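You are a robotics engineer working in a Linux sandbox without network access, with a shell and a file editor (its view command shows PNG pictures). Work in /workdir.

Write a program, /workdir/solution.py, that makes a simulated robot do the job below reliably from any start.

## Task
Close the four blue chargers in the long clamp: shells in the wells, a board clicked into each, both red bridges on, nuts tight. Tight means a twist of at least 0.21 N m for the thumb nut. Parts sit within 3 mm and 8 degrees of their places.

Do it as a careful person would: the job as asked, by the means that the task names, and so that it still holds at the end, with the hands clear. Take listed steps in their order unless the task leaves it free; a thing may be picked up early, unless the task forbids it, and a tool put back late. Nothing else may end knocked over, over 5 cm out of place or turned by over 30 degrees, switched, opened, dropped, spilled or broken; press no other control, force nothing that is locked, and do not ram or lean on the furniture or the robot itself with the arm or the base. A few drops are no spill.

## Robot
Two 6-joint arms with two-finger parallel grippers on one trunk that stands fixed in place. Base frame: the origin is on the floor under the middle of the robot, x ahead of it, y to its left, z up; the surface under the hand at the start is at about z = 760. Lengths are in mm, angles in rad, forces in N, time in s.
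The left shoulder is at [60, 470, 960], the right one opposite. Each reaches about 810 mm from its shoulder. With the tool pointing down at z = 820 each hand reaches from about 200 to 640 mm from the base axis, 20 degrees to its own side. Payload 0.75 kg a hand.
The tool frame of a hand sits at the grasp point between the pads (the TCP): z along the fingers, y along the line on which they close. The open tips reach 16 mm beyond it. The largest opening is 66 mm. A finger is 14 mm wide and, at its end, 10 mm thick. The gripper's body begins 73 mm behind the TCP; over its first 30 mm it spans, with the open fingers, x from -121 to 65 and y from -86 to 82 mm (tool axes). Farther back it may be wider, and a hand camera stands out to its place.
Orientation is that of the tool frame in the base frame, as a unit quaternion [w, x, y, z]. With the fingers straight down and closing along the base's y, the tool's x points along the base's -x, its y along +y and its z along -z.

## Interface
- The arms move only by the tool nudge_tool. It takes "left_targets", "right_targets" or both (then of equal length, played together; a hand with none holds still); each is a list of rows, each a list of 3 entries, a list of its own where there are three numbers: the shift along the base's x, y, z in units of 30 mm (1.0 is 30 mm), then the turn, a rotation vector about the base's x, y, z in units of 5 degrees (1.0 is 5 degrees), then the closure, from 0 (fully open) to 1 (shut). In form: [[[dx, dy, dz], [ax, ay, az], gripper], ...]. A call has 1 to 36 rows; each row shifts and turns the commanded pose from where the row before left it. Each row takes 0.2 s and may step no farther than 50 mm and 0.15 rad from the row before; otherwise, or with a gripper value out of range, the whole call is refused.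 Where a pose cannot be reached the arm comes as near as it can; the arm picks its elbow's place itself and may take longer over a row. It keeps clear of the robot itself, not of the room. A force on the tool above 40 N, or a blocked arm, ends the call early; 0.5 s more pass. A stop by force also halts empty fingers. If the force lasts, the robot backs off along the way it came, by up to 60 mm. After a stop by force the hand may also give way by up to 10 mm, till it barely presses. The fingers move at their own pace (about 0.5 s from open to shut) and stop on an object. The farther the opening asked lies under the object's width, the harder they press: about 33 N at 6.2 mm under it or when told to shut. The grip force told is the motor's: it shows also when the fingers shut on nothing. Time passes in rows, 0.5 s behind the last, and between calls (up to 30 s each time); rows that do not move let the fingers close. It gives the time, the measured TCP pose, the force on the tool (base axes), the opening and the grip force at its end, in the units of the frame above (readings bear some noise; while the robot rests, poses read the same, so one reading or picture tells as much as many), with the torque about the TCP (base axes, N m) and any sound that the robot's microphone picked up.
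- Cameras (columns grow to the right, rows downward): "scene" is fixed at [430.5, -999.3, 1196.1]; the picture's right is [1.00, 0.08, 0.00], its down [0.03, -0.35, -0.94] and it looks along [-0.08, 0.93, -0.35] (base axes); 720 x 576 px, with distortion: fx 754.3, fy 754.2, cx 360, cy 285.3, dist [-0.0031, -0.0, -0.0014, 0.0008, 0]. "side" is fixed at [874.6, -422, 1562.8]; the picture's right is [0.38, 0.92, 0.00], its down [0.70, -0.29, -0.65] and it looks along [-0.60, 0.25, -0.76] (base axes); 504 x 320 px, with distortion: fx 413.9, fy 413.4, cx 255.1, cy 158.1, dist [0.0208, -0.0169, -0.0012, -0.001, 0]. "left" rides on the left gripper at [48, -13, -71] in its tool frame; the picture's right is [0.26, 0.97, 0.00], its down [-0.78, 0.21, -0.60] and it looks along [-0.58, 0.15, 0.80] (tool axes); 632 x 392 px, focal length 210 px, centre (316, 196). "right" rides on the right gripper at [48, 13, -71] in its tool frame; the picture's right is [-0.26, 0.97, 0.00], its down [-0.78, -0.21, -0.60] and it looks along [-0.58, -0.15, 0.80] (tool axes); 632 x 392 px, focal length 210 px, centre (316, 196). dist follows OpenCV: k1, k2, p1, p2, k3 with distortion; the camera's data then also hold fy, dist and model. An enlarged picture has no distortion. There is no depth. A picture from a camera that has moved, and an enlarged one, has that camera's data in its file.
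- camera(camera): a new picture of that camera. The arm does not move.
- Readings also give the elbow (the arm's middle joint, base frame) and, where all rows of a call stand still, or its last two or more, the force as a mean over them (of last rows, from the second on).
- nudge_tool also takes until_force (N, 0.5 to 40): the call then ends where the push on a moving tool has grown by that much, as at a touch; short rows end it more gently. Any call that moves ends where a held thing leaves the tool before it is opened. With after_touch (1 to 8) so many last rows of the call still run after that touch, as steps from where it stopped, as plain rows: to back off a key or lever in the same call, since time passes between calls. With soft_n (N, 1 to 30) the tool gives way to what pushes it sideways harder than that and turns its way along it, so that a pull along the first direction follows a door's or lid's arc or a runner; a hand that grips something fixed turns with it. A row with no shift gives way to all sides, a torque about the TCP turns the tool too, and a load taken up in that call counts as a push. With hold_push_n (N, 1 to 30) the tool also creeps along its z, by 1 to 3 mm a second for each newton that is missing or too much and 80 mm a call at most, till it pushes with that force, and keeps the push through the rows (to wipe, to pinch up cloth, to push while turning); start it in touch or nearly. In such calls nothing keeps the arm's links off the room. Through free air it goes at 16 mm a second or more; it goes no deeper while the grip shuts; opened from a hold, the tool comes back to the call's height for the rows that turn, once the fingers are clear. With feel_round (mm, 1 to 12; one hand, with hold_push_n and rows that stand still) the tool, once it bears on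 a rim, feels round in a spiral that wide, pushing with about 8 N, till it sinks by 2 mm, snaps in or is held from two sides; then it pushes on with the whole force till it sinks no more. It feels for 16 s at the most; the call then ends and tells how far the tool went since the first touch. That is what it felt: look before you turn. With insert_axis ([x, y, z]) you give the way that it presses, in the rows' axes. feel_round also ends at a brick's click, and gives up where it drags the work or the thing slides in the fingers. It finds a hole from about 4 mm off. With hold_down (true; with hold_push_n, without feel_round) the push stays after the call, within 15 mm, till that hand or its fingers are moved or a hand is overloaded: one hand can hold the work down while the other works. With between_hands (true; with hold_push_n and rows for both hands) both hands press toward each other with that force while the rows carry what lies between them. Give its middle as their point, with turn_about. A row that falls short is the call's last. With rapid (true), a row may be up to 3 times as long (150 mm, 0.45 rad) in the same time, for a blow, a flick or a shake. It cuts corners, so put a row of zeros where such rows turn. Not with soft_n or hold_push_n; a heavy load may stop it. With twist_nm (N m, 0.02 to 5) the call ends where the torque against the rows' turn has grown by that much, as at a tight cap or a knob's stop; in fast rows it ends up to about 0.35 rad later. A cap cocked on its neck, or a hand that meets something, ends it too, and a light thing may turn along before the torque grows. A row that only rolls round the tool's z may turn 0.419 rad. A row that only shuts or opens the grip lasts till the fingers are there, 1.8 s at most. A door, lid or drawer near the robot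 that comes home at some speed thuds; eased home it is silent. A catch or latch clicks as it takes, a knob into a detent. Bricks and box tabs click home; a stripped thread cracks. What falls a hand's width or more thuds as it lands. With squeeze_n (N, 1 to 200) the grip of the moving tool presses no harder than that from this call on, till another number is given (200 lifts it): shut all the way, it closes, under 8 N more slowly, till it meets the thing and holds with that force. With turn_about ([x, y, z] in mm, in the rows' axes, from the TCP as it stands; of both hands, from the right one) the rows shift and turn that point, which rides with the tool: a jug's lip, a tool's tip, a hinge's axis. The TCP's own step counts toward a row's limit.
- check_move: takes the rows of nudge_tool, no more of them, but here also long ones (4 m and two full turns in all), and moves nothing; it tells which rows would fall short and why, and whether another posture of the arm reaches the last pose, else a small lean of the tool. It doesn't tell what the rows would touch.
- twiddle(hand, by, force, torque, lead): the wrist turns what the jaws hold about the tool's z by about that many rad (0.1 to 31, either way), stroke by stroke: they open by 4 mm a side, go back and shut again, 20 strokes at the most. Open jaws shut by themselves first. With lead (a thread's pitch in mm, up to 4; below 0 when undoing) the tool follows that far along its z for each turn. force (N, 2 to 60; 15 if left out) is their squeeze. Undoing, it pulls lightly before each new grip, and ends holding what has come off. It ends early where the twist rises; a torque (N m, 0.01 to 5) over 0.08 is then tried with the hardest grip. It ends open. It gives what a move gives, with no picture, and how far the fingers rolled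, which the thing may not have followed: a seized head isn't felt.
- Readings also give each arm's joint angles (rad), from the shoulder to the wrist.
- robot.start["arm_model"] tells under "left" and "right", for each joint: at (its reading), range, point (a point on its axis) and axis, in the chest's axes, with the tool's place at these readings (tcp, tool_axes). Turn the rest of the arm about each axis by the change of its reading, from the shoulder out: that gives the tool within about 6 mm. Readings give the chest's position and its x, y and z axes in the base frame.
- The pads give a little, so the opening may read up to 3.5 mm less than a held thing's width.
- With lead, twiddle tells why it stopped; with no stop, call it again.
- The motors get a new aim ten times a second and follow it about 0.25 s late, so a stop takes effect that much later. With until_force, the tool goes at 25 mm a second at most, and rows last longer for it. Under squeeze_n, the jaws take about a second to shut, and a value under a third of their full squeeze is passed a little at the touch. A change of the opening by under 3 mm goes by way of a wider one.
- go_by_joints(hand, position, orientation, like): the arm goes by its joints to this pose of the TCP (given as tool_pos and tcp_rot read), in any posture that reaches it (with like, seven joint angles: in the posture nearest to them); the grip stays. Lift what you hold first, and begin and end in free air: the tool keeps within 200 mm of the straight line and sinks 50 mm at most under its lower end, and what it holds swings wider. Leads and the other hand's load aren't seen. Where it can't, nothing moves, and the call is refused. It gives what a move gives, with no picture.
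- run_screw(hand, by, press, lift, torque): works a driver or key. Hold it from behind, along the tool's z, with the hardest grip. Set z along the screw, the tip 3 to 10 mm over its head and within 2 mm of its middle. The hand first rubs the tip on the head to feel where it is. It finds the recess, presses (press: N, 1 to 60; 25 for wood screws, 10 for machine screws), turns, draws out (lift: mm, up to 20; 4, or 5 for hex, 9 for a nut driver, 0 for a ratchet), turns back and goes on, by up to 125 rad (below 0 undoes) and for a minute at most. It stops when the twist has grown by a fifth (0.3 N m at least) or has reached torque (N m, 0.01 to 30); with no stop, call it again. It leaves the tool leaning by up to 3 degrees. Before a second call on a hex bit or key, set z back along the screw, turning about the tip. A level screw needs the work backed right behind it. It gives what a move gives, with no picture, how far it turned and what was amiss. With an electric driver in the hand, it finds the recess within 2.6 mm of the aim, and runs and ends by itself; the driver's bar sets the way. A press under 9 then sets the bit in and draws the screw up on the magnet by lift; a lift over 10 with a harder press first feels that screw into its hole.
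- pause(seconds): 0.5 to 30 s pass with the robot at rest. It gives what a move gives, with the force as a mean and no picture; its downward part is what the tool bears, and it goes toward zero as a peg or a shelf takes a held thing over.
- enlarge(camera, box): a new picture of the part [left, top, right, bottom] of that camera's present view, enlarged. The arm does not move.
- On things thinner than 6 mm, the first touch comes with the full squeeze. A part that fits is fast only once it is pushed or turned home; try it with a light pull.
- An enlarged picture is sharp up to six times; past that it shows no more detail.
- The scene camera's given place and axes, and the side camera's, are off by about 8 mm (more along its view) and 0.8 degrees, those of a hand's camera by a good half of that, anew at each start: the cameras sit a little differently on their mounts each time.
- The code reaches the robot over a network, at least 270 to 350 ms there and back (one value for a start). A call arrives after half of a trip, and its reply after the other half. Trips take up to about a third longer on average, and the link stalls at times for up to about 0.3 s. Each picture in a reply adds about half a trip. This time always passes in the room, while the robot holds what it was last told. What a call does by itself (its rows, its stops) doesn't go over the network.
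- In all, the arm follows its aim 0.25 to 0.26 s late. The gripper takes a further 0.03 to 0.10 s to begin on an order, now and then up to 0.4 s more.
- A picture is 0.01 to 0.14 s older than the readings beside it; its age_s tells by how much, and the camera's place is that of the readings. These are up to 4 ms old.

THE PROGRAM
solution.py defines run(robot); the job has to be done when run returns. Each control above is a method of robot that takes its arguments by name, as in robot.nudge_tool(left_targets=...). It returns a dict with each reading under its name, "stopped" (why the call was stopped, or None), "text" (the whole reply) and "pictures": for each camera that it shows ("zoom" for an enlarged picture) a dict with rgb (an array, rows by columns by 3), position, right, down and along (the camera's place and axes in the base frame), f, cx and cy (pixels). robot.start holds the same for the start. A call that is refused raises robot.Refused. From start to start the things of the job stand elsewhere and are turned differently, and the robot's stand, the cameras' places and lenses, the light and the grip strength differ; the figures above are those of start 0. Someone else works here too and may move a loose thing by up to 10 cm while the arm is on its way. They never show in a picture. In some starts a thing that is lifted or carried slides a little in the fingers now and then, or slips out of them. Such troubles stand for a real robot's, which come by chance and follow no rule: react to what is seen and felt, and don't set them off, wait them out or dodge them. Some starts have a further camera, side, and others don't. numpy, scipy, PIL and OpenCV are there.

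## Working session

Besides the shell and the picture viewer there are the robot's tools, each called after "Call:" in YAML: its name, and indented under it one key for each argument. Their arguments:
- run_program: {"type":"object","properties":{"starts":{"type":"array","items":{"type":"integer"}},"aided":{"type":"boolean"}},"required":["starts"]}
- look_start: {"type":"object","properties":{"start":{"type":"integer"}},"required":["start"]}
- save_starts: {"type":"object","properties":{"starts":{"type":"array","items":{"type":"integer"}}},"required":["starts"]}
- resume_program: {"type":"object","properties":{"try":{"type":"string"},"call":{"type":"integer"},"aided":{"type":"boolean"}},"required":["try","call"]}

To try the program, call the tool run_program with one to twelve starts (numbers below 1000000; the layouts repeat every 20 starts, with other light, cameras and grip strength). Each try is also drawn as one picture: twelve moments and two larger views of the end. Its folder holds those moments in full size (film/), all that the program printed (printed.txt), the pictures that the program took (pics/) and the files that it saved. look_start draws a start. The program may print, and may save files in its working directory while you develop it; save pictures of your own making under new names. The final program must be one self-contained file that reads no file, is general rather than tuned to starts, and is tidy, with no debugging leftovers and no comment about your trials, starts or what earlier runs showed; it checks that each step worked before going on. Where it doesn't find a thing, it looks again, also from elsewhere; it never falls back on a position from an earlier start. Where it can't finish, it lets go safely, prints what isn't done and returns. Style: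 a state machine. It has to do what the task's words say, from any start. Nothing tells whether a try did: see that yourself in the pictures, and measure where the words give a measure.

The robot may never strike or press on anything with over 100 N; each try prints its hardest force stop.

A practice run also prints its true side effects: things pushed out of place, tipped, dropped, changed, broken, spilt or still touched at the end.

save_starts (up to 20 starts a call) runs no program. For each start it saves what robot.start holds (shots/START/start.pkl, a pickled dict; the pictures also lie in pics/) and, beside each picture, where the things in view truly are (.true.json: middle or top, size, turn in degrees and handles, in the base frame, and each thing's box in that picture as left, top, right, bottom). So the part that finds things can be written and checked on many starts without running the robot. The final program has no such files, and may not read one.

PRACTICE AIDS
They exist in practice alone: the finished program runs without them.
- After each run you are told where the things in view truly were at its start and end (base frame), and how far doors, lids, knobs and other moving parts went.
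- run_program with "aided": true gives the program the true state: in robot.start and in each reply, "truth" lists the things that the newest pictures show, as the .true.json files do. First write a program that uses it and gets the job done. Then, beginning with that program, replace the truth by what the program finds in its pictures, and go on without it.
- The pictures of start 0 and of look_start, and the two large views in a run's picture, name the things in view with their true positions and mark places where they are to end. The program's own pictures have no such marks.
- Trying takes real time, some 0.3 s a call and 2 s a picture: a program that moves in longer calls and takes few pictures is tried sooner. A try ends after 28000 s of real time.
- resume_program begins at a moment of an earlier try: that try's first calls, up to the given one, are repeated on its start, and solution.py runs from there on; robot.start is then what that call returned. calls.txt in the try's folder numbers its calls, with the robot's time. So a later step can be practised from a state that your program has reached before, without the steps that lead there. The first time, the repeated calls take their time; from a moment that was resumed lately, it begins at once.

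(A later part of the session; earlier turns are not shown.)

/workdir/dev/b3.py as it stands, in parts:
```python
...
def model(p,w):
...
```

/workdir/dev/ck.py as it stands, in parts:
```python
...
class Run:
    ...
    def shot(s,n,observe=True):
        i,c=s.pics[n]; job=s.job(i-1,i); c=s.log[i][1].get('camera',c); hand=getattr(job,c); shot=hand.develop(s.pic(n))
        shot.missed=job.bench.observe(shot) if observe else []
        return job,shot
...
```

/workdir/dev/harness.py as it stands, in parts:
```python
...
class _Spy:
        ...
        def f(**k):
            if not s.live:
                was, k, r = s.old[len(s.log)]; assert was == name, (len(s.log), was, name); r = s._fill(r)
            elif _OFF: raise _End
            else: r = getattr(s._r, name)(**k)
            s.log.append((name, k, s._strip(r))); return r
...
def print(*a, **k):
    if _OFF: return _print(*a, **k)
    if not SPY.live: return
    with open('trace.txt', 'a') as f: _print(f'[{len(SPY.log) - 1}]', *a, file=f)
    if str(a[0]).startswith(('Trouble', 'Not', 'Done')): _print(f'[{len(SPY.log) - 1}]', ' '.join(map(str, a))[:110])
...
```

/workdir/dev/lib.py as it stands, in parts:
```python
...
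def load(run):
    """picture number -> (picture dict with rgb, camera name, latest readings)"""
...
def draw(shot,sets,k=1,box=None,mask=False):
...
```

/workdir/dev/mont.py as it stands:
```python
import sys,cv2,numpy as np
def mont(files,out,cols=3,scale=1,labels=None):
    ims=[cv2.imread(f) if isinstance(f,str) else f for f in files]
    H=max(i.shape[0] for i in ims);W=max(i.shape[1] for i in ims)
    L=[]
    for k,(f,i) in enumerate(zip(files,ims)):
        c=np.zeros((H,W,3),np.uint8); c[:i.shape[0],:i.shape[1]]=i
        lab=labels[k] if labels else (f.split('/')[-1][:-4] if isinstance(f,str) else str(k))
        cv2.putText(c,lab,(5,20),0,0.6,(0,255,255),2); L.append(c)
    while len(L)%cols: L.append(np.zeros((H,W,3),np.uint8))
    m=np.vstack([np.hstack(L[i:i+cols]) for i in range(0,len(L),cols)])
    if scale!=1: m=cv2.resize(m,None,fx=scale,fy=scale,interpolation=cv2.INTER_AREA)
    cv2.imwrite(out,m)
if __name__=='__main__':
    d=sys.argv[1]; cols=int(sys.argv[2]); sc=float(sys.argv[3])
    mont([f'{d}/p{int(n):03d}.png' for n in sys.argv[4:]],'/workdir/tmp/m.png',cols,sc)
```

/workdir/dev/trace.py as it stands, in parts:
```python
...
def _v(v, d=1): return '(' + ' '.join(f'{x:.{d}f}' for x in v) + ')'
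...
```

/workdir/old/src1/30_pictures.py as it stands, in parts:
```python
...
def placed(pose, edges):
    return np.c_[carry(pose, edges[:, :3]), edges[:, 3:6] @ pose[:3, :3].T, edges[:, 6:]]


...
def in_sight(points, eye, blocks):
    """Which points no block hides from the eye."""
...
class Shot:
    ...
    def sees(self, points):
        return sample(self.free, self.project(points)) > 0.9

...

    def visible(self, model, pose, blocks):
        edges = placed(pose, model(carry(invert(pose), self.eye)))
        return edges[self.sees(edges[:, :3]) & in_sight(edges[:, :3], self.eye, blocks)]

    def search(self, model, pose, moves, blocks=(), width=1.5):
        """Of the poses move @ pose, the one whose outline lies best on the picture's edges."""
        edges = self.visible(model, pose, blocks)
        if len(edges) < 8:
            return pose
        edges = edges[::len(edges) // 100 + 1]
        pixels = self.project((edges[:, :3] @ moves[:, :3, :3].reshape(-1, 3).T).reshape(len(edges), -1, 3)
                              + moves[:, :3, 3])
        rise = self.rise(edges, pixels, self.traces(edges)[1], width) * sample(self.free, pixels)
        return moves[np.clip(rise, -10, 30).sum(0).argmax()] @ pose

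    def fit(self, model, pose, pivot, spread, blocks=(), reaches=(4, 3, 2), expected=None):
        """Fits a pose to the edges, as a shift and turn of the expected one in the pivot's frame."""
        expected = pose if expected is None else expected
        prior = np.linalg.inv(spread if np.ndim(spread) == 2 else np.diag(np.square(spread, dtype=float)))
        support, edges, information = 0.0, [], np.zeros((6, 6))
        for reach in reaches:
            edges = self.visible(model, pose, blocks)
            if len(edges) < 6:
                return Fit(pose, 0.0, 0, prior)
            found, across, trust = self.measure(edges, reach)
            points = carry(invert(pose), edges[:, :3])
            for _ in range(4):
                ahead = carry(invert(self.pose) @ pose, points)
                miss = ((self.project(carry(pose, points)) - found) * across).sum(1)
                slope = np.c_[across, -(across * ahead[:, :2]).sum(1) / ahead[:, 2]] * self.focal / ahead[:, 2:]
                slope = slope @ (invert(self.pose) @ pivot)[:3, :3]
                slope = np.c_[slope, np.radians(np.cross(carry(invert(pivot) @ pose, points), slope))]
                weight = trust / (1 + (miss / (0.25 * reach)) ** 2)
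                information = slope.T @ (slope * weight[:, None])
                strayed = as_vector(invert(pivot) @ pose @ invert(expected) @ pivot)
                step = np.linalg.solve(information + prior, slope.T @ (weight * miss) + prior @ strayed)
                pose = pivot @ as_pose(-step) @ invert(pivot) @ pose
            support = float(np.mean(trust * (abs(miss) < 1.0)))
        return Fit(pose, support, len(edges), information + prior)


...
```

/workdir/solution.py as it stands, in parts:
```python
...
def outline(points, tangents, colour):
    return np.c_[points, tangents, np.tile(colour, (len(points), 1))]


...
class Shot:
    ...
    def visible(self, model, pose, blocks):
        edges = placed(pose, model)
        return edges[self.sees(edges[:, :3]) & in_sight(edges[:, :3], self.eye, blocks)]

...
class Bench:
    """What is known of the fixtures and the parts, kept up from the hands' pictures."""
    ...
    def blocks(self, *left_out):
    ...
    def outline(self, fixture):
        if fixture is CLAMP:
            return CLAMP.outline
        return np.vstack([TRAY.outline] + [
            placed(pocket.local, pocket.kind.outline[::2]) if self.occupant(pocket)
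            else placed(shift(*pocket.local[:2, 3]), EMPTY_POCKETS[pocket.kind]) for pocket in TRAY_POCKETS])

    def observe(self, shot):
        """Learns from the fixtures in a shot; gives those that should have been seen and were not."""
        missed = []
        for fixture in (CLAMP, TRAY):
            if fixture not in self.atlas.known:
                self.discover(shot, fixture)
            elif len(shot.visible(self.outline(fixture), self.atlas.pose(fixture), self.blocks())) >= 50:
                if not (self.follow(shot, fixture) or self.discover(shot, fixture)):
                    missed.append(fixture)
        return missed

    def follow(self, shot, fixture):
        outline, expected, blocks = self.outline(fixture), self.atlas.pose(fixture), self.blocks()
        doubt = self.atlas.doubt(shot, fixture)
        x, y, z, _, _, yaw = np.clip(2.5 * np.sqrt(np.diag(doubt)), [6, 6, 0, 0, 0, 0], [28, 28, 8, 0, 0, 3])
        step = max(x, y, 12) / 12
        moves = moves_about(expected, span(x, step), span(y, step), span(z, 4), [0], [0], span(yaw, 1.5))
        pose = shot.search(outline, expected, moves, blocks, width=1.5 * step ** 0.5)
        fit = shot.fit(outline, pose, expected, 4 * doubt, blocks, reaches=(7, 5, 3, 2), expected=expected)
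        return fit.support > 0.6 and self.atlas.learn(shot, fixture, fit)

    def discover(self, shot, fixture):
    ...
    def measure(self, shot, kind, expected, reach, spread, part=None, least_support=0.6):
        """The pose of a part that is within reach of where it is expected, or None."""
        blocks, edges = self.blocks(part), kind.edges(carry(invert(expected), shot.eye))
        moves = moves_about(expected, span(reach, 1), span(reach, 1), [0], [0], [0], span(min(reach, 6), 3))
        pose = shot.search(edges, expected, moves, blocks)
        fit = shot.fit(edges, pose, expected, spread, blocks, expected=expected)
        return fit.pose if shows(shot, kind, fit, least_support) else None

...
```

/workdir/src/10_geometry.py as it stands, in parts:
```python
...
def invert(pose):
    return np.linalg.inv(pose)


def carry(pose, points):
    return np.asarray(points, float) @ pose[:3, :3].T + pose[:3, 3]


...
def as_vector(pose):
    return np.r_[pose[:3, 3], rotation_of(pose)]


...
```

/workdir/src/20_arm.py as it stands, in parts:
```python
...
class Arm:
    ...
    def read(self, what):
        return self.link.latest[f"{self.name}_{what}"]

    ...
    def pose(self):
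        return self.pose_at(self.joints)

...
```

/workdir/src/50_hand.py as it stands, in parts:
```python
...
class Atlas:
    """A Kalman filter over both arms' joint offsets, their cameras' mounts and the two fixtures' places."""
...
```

```bash
cd /workdir; python3 - <<'EOF'
import pickle
log=pickle.load(open('/workdir/runs/025_start136/log.pkl','rb'))
for i in (289,293,295,298,300,325):
    n,k,r=log[i]
    print(i,n,[ {a:b for a,b in t.items() if a not in('box','size')} for t in r.get('truth',[]) if t['centre'][1]<-200 and t['centre'][2]>785])
print(log[292][2]['text'][:300]); print([l for l in log[292][2]['text'].split('\n') if 'pop' in l])
EOF
ls runs/025_start136 | grep -v '^p[0-9]'; tail -30 runs/025_start136/printed.txt | cut -c1-300
```

```text
289 camera [{'name': 'blue shell', 'centre': [410.0, -228.0, 792.0], 'yaw': -90.0, 'tilt': 0, 'foot_top_z': [764.0, 821.0]}, {'name': 'blue shell', 'centre': [411.0, -300.0, 792.0], 'yaw': -90.0, 'tilt': 0, 'foot_top_z': [764.0, 821.0]}, {'name': 'red bridge', 'centre': [411.0, -264.0, 832.0], 'yaw': -90.0, 'tilt': 0, 'foot_top_z': [824.0, 839.0]}, {'name': 'tested board', 'centre': [410.0, -228.0, 804.0], 'yaw': -90.0, 'tilt': 0, 'foot_top_z': [784.0, 824.0]}, {'name': 'tested board', 'centre': [411.0, -300.0, 804.0], 'yaw': -89.0, 'tilt': 0, 'foot_top_z': [784.0, 824.0]}, {'name': 'thumb nut', 'centre': [410.0, -265.0, 847.0], 'yaw': -135.0, 'tilt': 0, 'foot_top_z': [839.0, 855.0]}]
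293 camera [{'name': 'blue shell', 'centre': [410.0, -228.0, 792.0], 'yaw': -90.0, 'tilt': 0, 'foot_top_z': [764.0, 821.0]}, {'name': 'blue shell', 'centre': [411.0, -300.0, 792.0], 'yaw': -90.0, 'tilt': 0, 'foot_top_z': [764.0, 821.0]}, {'name': 'red bridge', 'centre': [411.0, -264.0, 831.0], 'yaw': -90.0, 'tilt': 0, 'foot_top_z': [824.0, 839.0]}, {'name': 'tested board', 'centre': [410.0, -228.0, 804.0], 'yaw': -90.0, 'tilt': 0, 'foot_top_z': [784.0, 824.0]}, {'name': 'tested board', 'centre': [411.0, -300.0, 804.0], 'yaw': -89.0, 'tilt': 0, 'foot_top_z': [784.0, 824.0]}, {'name': 'thumb nut', 'centre': [410.0, -265.0, 847.0], 'yaw': 90.0, 'tilt': 0, 'foot_top_z': [839.0, 855.0]}]
295 camera [{'name': 'blue shell', 'centre': [410.0, -228.0, 792.0], 'yaw': -90.0, 'tilt': 0, 'foot_top_z': [764.0, 821.0]}, {'name': 'blue shell', 'centre': [411.0, -300.0, 792.0], 'yaw': -90.0, 'tilt': 0, 'foot_top_z': [764.0, 821.0]}, {'name': 'red bridge', 'centre': [411.0, -264.0, 831.0], 'yaw': -90.0, 'tilt': 0, 'foot_top_z': [824.0, 839.0]}, {'name': 'tested board', 'centre': [410.0, -228.0, 804.0], 'yaw': -90.0, 'tilt': 0, 'foot_top_z': [784.0, 824.0]}, {'name': 'tested board', 'centre': [411.0, -300.0, 804.0], 'yaw': -89.0, 'tilt': 0, 'foot_top_z': [784.0, 824.0]}, {'name': 'thumb nut', 'centre': [410.0, -265.0, 847.0], 'yaw': 89.0, 'tilt': 0, 'foot_top_z': [839.0, 855.0]}]
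298 camera [{'name': 'blue shell', 'centre': [410.0, -228.0, 792.0], 'yaw': -90.0, 'tilt': 0, 'foot_top_z': [764.0, 821.0]}, {'name': 'blue shell', 'centre': [411.0, -300.0, 792.0], 'yaw': -90.0, 'tilt': 0, 'foot_top_z': [764.0, 821.0]}, {'name': 'red bridge', 'centre': [411.0, -264.0, 831.0], 'yaw': -90.0, 'tilt': 0, 'foot_top_z': [824.0, 839.0]}, {'name': 'tested board', 'centre': [410.0, -228.0, 804.0], 'yaw': -90.0, 'tilt': 0, 'foot_top_z': [784.0, 824.0]}, {'name': 'tested board', 'centre': [411.0, -300.0, 804.0], 'yaw': -89.0, 'tilt': 0, 'foot_top_z': [784.0, 824.0]}, {'name': 'thumb nut', 'centre': [410.0, -265.0, 847.0], 'yaw': 90.0, 'tilt': 0, 'foot_top_z': [839.0, 855.0]}]
300 camera [{'name': 'blue shell', 'centre': [410.0, -228.0, 792.0], 'yaw': -90.0, 'tilt': 0, 'foot_top_z': [764.0, 821.0]}, {'name': 'blue shell', 'centre': [411.0, -300.0, 792.0], 'yaw': -90.0, 'tilt': 0, 'foot_top_z': [764.0, 821.0]}, {'name': 'red bridge', 'centre': [410.0, -264.0, 831.0], 'yaw': -90.0, 'tilt': 0, 'foot_top_z': [824.0, 839.0]}, {'name': 'tested board', 'centre': [410.0, -228.0, 804.0], 'yaw': -90.0, 'tilt': 0, 'foot_top_z': [784.0, 824.0]}, {'name': 'tested board', 'centre': [411.0, -300.0, 804.0], 'yaw': -89.0, 'tilt': 0, 'foot_top_z': [784.0, 824.0]}, {'name': 'thumb nut', 'centre': [410.0, -265.0, 847.0], 'yaw': 84.0, 'tilt': 0, 'foot_top_z': [839.0, 855.0]}]
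325 pause [{'name': 'blue shell', 'centre': [410.0, -228.0, 792.0], 'yaw': -90.0, 'tilt': 0, 'foot_top_z': [764.0, 821.0]}, {'name': 'blue shell', 'centre': [411.0, -300.0, 792.0], 'yaw': -90.0, 'tilt': 0, 'foot_top_z': [764.0, 821.0]}, {'name': 'red bridge', 'centre': [410.0, -265.0, 831.0], 'yaw': -90.0, 'tilt': 0, 'foot_top_z': [823.0, 839.0]}, {'name': 'tested board', 'centre': [410.0, -228.0, 804.0], 'yaw': -90.0, 'tilt': 0, 'foot_top_z': [784.0, 824.0]}, {'name': 'tested board', 'centre': [410.0, -300.0, 804.0], 'yaw': -89.0, 'tilt': 0, 'foot_top_z': [784.0, 824.0]}, {'name': 'thumb nut', 'centre': [410.0, -265.0, 846.0], 'yaw': 20.0, 'tilt': 0, 'foot_top_z': [838.0, 854.0]}]
t: 599.0
left_tool_pos: [297.3, 302.9, 1077.5]
left_tcp_rot: [-0.006, 0.13, 0.992, 0.004]
left_contact_force: [0.1, 0.9, -0.2]
left_ft_torque: [0.0, 0.0, -0.02]
left_width: 66.1
left_finger_force: 0.1
left_joint angles: [0.614, -0.218, 0.0, 1.751, -0.002, 1.623, 0.354]
left_elbow: [54.8, 473.9, 1265
['heard: pop']
calls.txt
film
film.png
log.pkl
pics
points.pkl
printed.txt
solution.py
trace.txt
real time 613 calls 332 pics 58
```

```bash
cd /workdir; grep -c "confirm\|load" runs/022_*/trace.txt | tr '\n' ' '; echo; grep "missed" runs/022_*/trace.txt runs/025_*/trace.txt | sed 's/runs.//; s/.trace.txt//' | awk '{print $1,$2,$3,$NF,$(NF-1)}' | tr '\n' ';' | cut -c1-3000; cat dev/v12.py
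```

```text
runs/022_start100/trace.txt:53 runs/022_start101/trace.txt:62 runs/022_start103/trace.txt:49 runs/022_start104/trace.txt:64 runs/022_start105/trace.txt:66 runs/022_start108/trace.txt:39 runs/022_start110/trace.txt:60 runs/022_start111/trace.txt:58 runs/022_start113/trace.txt:49 runs/022_start115/trace.txt:52 runs/022_start116/trace.txt:54 runs/022_start117/trace.txt:59 
022_start100:[10] confirm p9 tray missed;022_start100:[25] load p10 clamp missed;022_start100:[40] load p11 clamp missed;022_start100:[123] confirm p17 clamp missed;022_start100:[160] confirm p20 clamp missed;022_start100:[174] load p21 clamp missed;022_start100:[547] confirm p49 clamp missed;022_start100:[563] load p51 clamp missed;022_start100:[574] confirm p52 clamp missed;022_start101:[312] load p31 clamp missed;022_start101:[942] confirm p70 clamp missed;022_start103:[26] load p10 clamp missed;022_start103:[104] load p16 clamp missed;022_start103:[132] confirm p17 clamp missed;022_start103:[190] load p22 clamp missed;022_start103:[301] confirm p27 clamp missed;022_start103:[320] load p29 clamp missed;022_start103:[360] confirm p30 clamp missed;022_start103:[430] load p35 tray missed;022_start103:[444] confirm p36 tray missed;022_start103:[480] confirm p39 clamp missed;022_start104:[51] confirm p12 clamp missed;022_start104:[426] load p38 clamp missed;022_start105:[120] confirm p18 tray clamp;022_start105:[199] confirm p24 clamp missed;022_start105:[270] confirm p30 tray clamp;022_start105:[509] load p46 clamp missed;022_start108:[105] load p16 clamp missed;022_start108:[295] load p28 clamp missed;022_start108:[433] load p37 tray missed;022_start108:[435] load p38 tray missed;022_start108:[446] load p39 tray missed;022_start108:[461] load p40 tray missed;022_start108:[475] load p41 tray missed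;022_start108:[491] load p42 tray missed;022_start108:[493] load p43 tray missed;022_start108:[508] load p44 tray missed;022_start108:[522] load p45 tray missed;022_start108:[539] load p46 tray missed;022_start108:[554] confirm p47 tray missed;022_start110:[129] confirm p18 clamp missed;022_start110:[144] load p19 clamp missed;022_start110:[386] load p35 clamp missed;022_start111:[121] confirm p18 tray clamp;022_start111:[139] load p19 clamp missed;022_start111:[206] confirm p24 clamp missed;022_start111:[331] load p32 clamp missed;022_start111:[610] confirm p51 tray clamp;022_start111:[736] confirm p61 tray missed;022_start113:[10] confirm p9 tray missed;022_start113:[94] confirm p15 clamp missed;022_start115:[106] load p16 clamp missed;022_start115:[285] load p28 clamp missed;022_start115:[338] load p31 clamp missed;022_start115:[470] confirm p39 tray missed;022_start116:[177] confirm p22 clamp missed;022_start116:[214] confirm p25 clamp missed;022_start116:[266] confirm p28 clamp missed;022_start116:[278] load p29 clamp missed;022_start117:[96] confirm p15 clamp missed;022_start117:[171] confirm p21 clamp missed;022_start117:[250] confirm p27 clamp missed;025_start123:[231] confirm p25 clamp missed;025_start136:[51] confirm p12 clamp missed;025_start136:[134] confirm p18 clamp missed;
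exec(open('/workdir/dev/ck.py').read())
run=sys.argv[1]; r=Run(run); ims=[]
for n in map(int,sys.argv[2:]):
    job,shot=r.shot(n,False); b=job.bench; b.atlas.loosen(TRAY); T0=b.atlas.pose(TRAY)
    e0=shot.visible(b.outline(TRAY),T0,b.blocks())
    m=b.observe(shot); print(n,[f.name for f in m],len(e0),_v(as_vector(invert(T0)@b.atlas.pose(TRAY))),shot.last.support)
    ims.append(draw(shot,[e0,shot.visible(b.outline(TRAY),b.atlas.pose(TRAY),b.blocks())],1.5))
mont(ims,'/workdir/tmp/m.png',2)
```

```bash
cd /workdir; cat > dev/v16.py <<'EOF'
exec(open('/workdir/dev/ck.py').read())
ims=[]
info=[]
_l=Atlas.learn
def learn(s,shot,fx,fit):
    r=_l(s,shot,fx,fit); info.append(f'{fx.name} learn {r}'); return r
Atlas.learn=learn
_f=Bench.follow
def follow(s,shot,fx):
    E=s.atlas.pose(fx); r=_f(s,shot,fx); f=shot.last; info.append(f'{fx.name} follow {r} s{f.support:.2f}/{f.count} d{_v(as_vector(invert(E)@f.pose))}')
    if not r: ims.append(draw(shot,[shot.visible(s.outline(fx),E,s.blocks()),shot.visible(s.outline(fx),f.pose,s.blocks())],1.2))
    return r
Bench.follow=follow
for a in sys.argv[1:]:
    run,ns=a.split(':'); r=Run(run)
    for n in map(int,ns.split(',')):
        info.clear(); job,shot=r.shot(n,True); print(run,n,*info,sep=' | ')
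mont(ims[:6],'/workdir/tmp/m.png',2)
EOF
python3 dev/v16.py 022_start100:9,10,17 022_start103:10,35 022_start108:37,16 022_start110:19 022_start115:16,28 022_start116:29 022_start113:9
```

```text
022_start100 | 9 | clamp learn True | clamp follow True s1.00/54 d(-0.9 -0.1 0.1 -0.0 0.0 -0.1) | tray follow False s0.00/0 d(-1.0 0.0 -4.0 0.0 0.0 -0.0)
022_start100 | 10 | clamp follow False s0.00/0 d(-0.0 -3.0 -4.0 0.0 0.0 -0.0)
022_start100 | 17 | clamp follow False s0.00/0 d(-1.0 -2.0 -4.0 0.0 0.0 0.0) | tray follow False s0.00/0 d(-2.0 0.0 -4.0 0.0 0.0 0.0) | tray learn True
022_start103 | 10 | clamp follow False s0.00/0 d(0.0 -0.3 -1.5 -0.1 0.5 0.2)
022_start103 | 35 | tray follow False s0.44/70 d(-1.3 1.8 -0.0 0.3 -0.6 -0.4)
022_start108 | 37 | tray follow False s0.00/0 d(-1.2 6.2 -8.0 0.0 0.0 -0.0)
022_start108 | 16 | clamp follow False s0.00/0 d(-0.0 -1.0 -4.0 0.0 0.0 -0.0)
022_start110 | 19 | clamp follow False s0.00/0 d(0.0 -0.0 -4.0 0.0 0.0 -0.0)
022_start115 | 16 | clamp follow False s0.00/0 d(-0.0 0.0 -4.0 0.0 0.0 0.0)
022_start115 | 28 | clamp follow False s0.00/0 d(0.0 -1.0 -4.0 0.0 0.0 0.0)
022_start116 | 29 | clamp follow False s0.00/0 d(0.0 -0.0 -4.0 0.0 0.0 0.0)
022_start113 | 9 | clamp learn True | clamp follow True s0.80/144 d(-0.3 -0.6 0.5 -0.5 0.2 -0.0) | tray follow False s0.00/0 d(-0.1 0.0 -1.1 -0.1 0.0 -0.0)
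```

View /workdir/tmp/m.png

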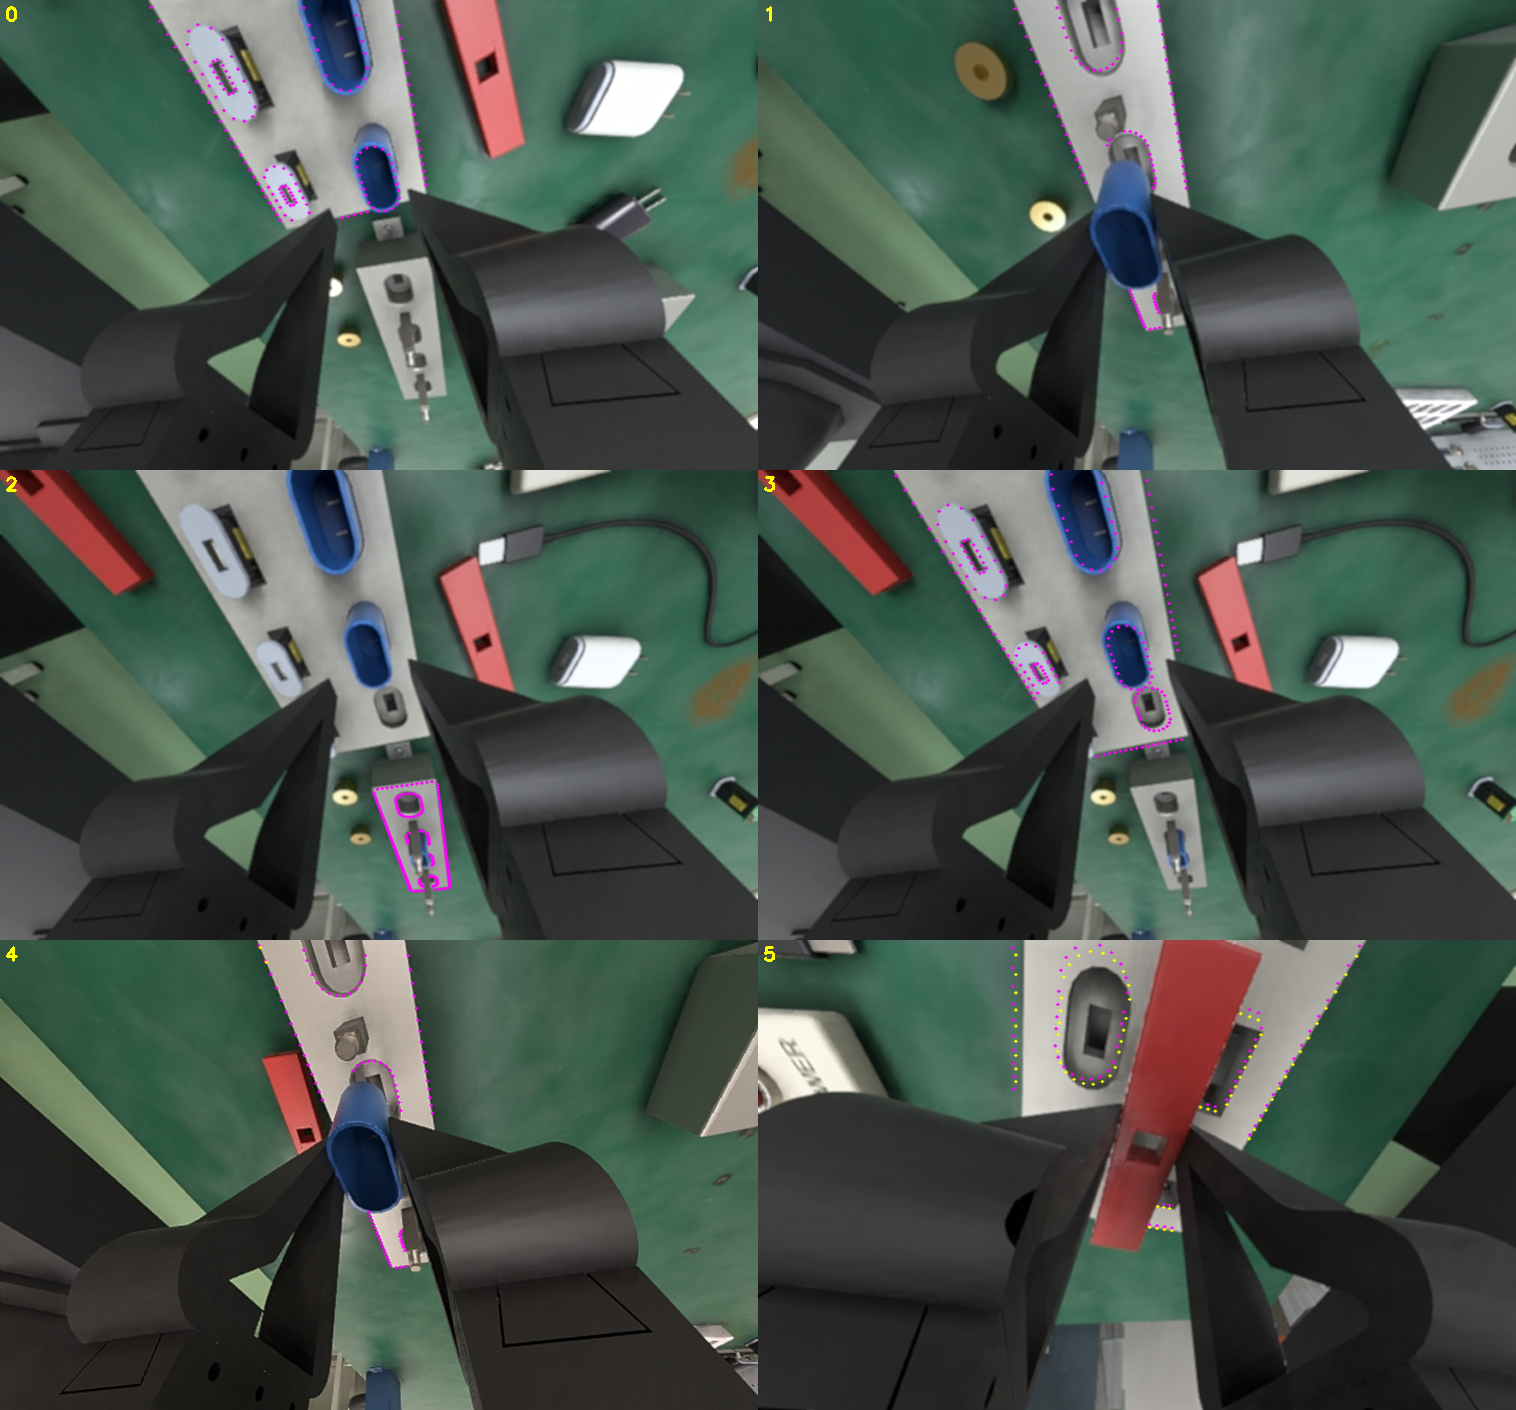

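```bash
cd /workdir; cp -r src old/src_025; python3 - <<'EOF'
import re
p='src/30_pictures.py'; s=open(p).read()
s=s.replace('''    def visible(self, model, pose, blocks):
        edges = placed(pose, model)
        return edges[self.sees(edges[:, :3]) & in_sight(edges[:, :3], self.eye, blocks)]
''','''    def exposed(self, model, pose, blocks):
        """The part of an outline that no block hides when it lies at this pose."""
        return model[in_sight(carry(pose, model[:, :3]), self.eye, blocks)]

    def visible(self, model, pose):
        edges = placed(pose, model)
        return edges[self.sees(edges[:, :3])] if len(edges) else edges
''')
s=s.replace("def search(self, model, pose, moves, blocks=(), width=1.5):","def search(self, model, pose, moves, width=1.5):")
s=s.replace("edges = self.visible(model, pose, blocks)","edges = self.visible(model, pose)")
s=s.replace("def fit(self, model, pose, pivot, spread, blocks=(), reaches=(4, 3, 2), expected=None):","def fit(self, model, pose, pivot, spread, reaches=(4, 3, 2), expected=None):")
open(p,'w').write(s)
p='src/70_bench.py'; s=open(p).read()
s=s.replace('''            elif len(shot.visible(self.outline(fixture), self.atlas.pose(fixture), self.blocks())) >= 50:
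                if not (self.follow(shot, fixture) or self.discover(shot, fixture)):
                    missed.append(fixture)
        return missed

    def follow(self, shot, fixture):
        outline, expected, blocks = self.outline(fixture), self.atlas.pose(fixture), self.blocks()
        doubt = self.atlas.doubt(shot, fixture)
''','''            elif not (self.follow(shot, fixture) or self.discover(shot, fixture)):
                missed.append(fixture)
        return missed

    def follow(self, shot, fixture):
        """Fits a fixture near its known place; false if enough of it is in view and does not fit."""
        expected = self.atlas.pose(fixture)
        outline = shot.exposed(self.outline(fixture), expected, self.blocks())
        if len(shot.visible(outline, expected)) < 50:
            return True
        doubt = self.atlas.doubt(shot, fixture)
''')
s=s.replace("pose = shot.search(outline, expected, moves, blocks, width=1.5 * step ** 0.5)","pose = shot.search(outline, expected, moves, width=1.5 * step ** 0.5)")
s=s.replace("4 * doubt, blocks, reaches","4 * doubt, reaches")
s=s.replace('''        blocks, edges = self.blocks(part), kind.edges(carry(invert(expected), shot.eye))
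''','''        edges = shot.exposed(kind.edges(carry(invert(expected), shot.eye)), expected, self.blocks(part))
''')
s=s.replace('''        pose = shot.search(edges, expected, moves, blocks)
        fit = shot.fit(edges, pose, expected, spread, blocks, expected=expected)
''','''        fit = shot.fit(edges, shot.search(edges, expected, moves), expected, spread, expected=expected)
''')
open(p,'w').write(s)
EOF
cat > dev/v17.py <<'EOF'
"""re-runs observe on all pictures of runs, from the logged states"""
exec(open('/workdir/dev/ck.py').read())
info=[]
_l=Atlas.learn
def learn(s,shot,fx,fit):
    E=s.pose(fx); r=_l(s,shot,fx,fit); info.append((fx.name,r,fit.support,fit.count,as_vector(invert(E)@fit.pose))); return r
Atlas.learn=learn
for run in sys.argv[1:]:
    r=Run(run); S=[]
    for n in sorted(r.pics):
        if r.pics[n][0]<9: continue
        info.clear(); job,shot=r.shot(n,True); S+=[i[2] for i in info]
        if shot.missed or any(not i[1] or i[2]<.7 for i in info): print(run,n,shot.hand.name,[f.name for f in shot.missed],f'{shot.last.support:.2f}/{shot.last.count}',[(i[0],i[1],round(i[2],2),i[3],_v(i[4])) for i in info],flush=True)
    print(run,len(S),np.percentile(S,[2,10,50]).round(2))
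EOF
(python3 dev/v17.py 022_start{100,101,103,104,105,108} > tmp/a.txt 2>&1 &  python3 dev/v17.py 022_start{110,111,113,115,116,117} > tmp/b.txt 2>&1; wait); cat tmp/a.txt tmp/b.txt | cut -c1-200
```

```text
022_start100 65 [0.77 0.9  0.97]
022_start101 55 [0.86 0.9  0.96]
022_start103 47 [0.89 0.91 0.96]
022_start104 24 left ['tray'] 0.56/191 [('tray', False, 0.86, 259, '(0.7 -2.7 -0.0 -0.1 -0.2 -1.0)'), ('tray', False, 0.88, 264, '(0.7 -2.8 -0.0 -0.0 -0.2 -1.1)')]
022_start104 63 right [] 0.66/85 [('tray', True, 0.66, 85, '(-0.1 -0.3 -0.1 -0.0 0.1 0.0)')]
022_start104 64 [0.84 0.88 0.97]
022_start105 67 [0.85 0.86 0.95]
022_start108 79 [0.91 0.93 0.98]
022_start110 53 [0.88 0.9  0.95]
022_start111 59 [0.84 0.87 0.95]
022_start113 51 [0.84 0.88 0.97]
022_start115 160 [0.91 0.94 0.98]
022_start116 56 [0.84 0.9  0.95]
022_start117 95 left [] 0.63/280 [('tray', True, 0.63, 280, '(0.7 0.1 -0.8 0.1 0.0 0.0)')]
022_start117 96 left ['tray'] 0.38/133 []
022_start117 97 left ['tray'] 0.56/195 [('tray', False, 1.0, 155, '(-0.2 -59.5 0.2 0.1 0.3 0.0)')]
022_start117 99 right [] 0.65/329 [('clamp', True, 0.94, 166, '(-0.5 0.0 0.0 0.0 0.0 0.0)'), ('tray', True, 0.65, 329, '(0.1 -0.8 0.6 -0.1 -0.0 -0.1)')]
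022_start117 167 [0.81 0.91 0.98]
```

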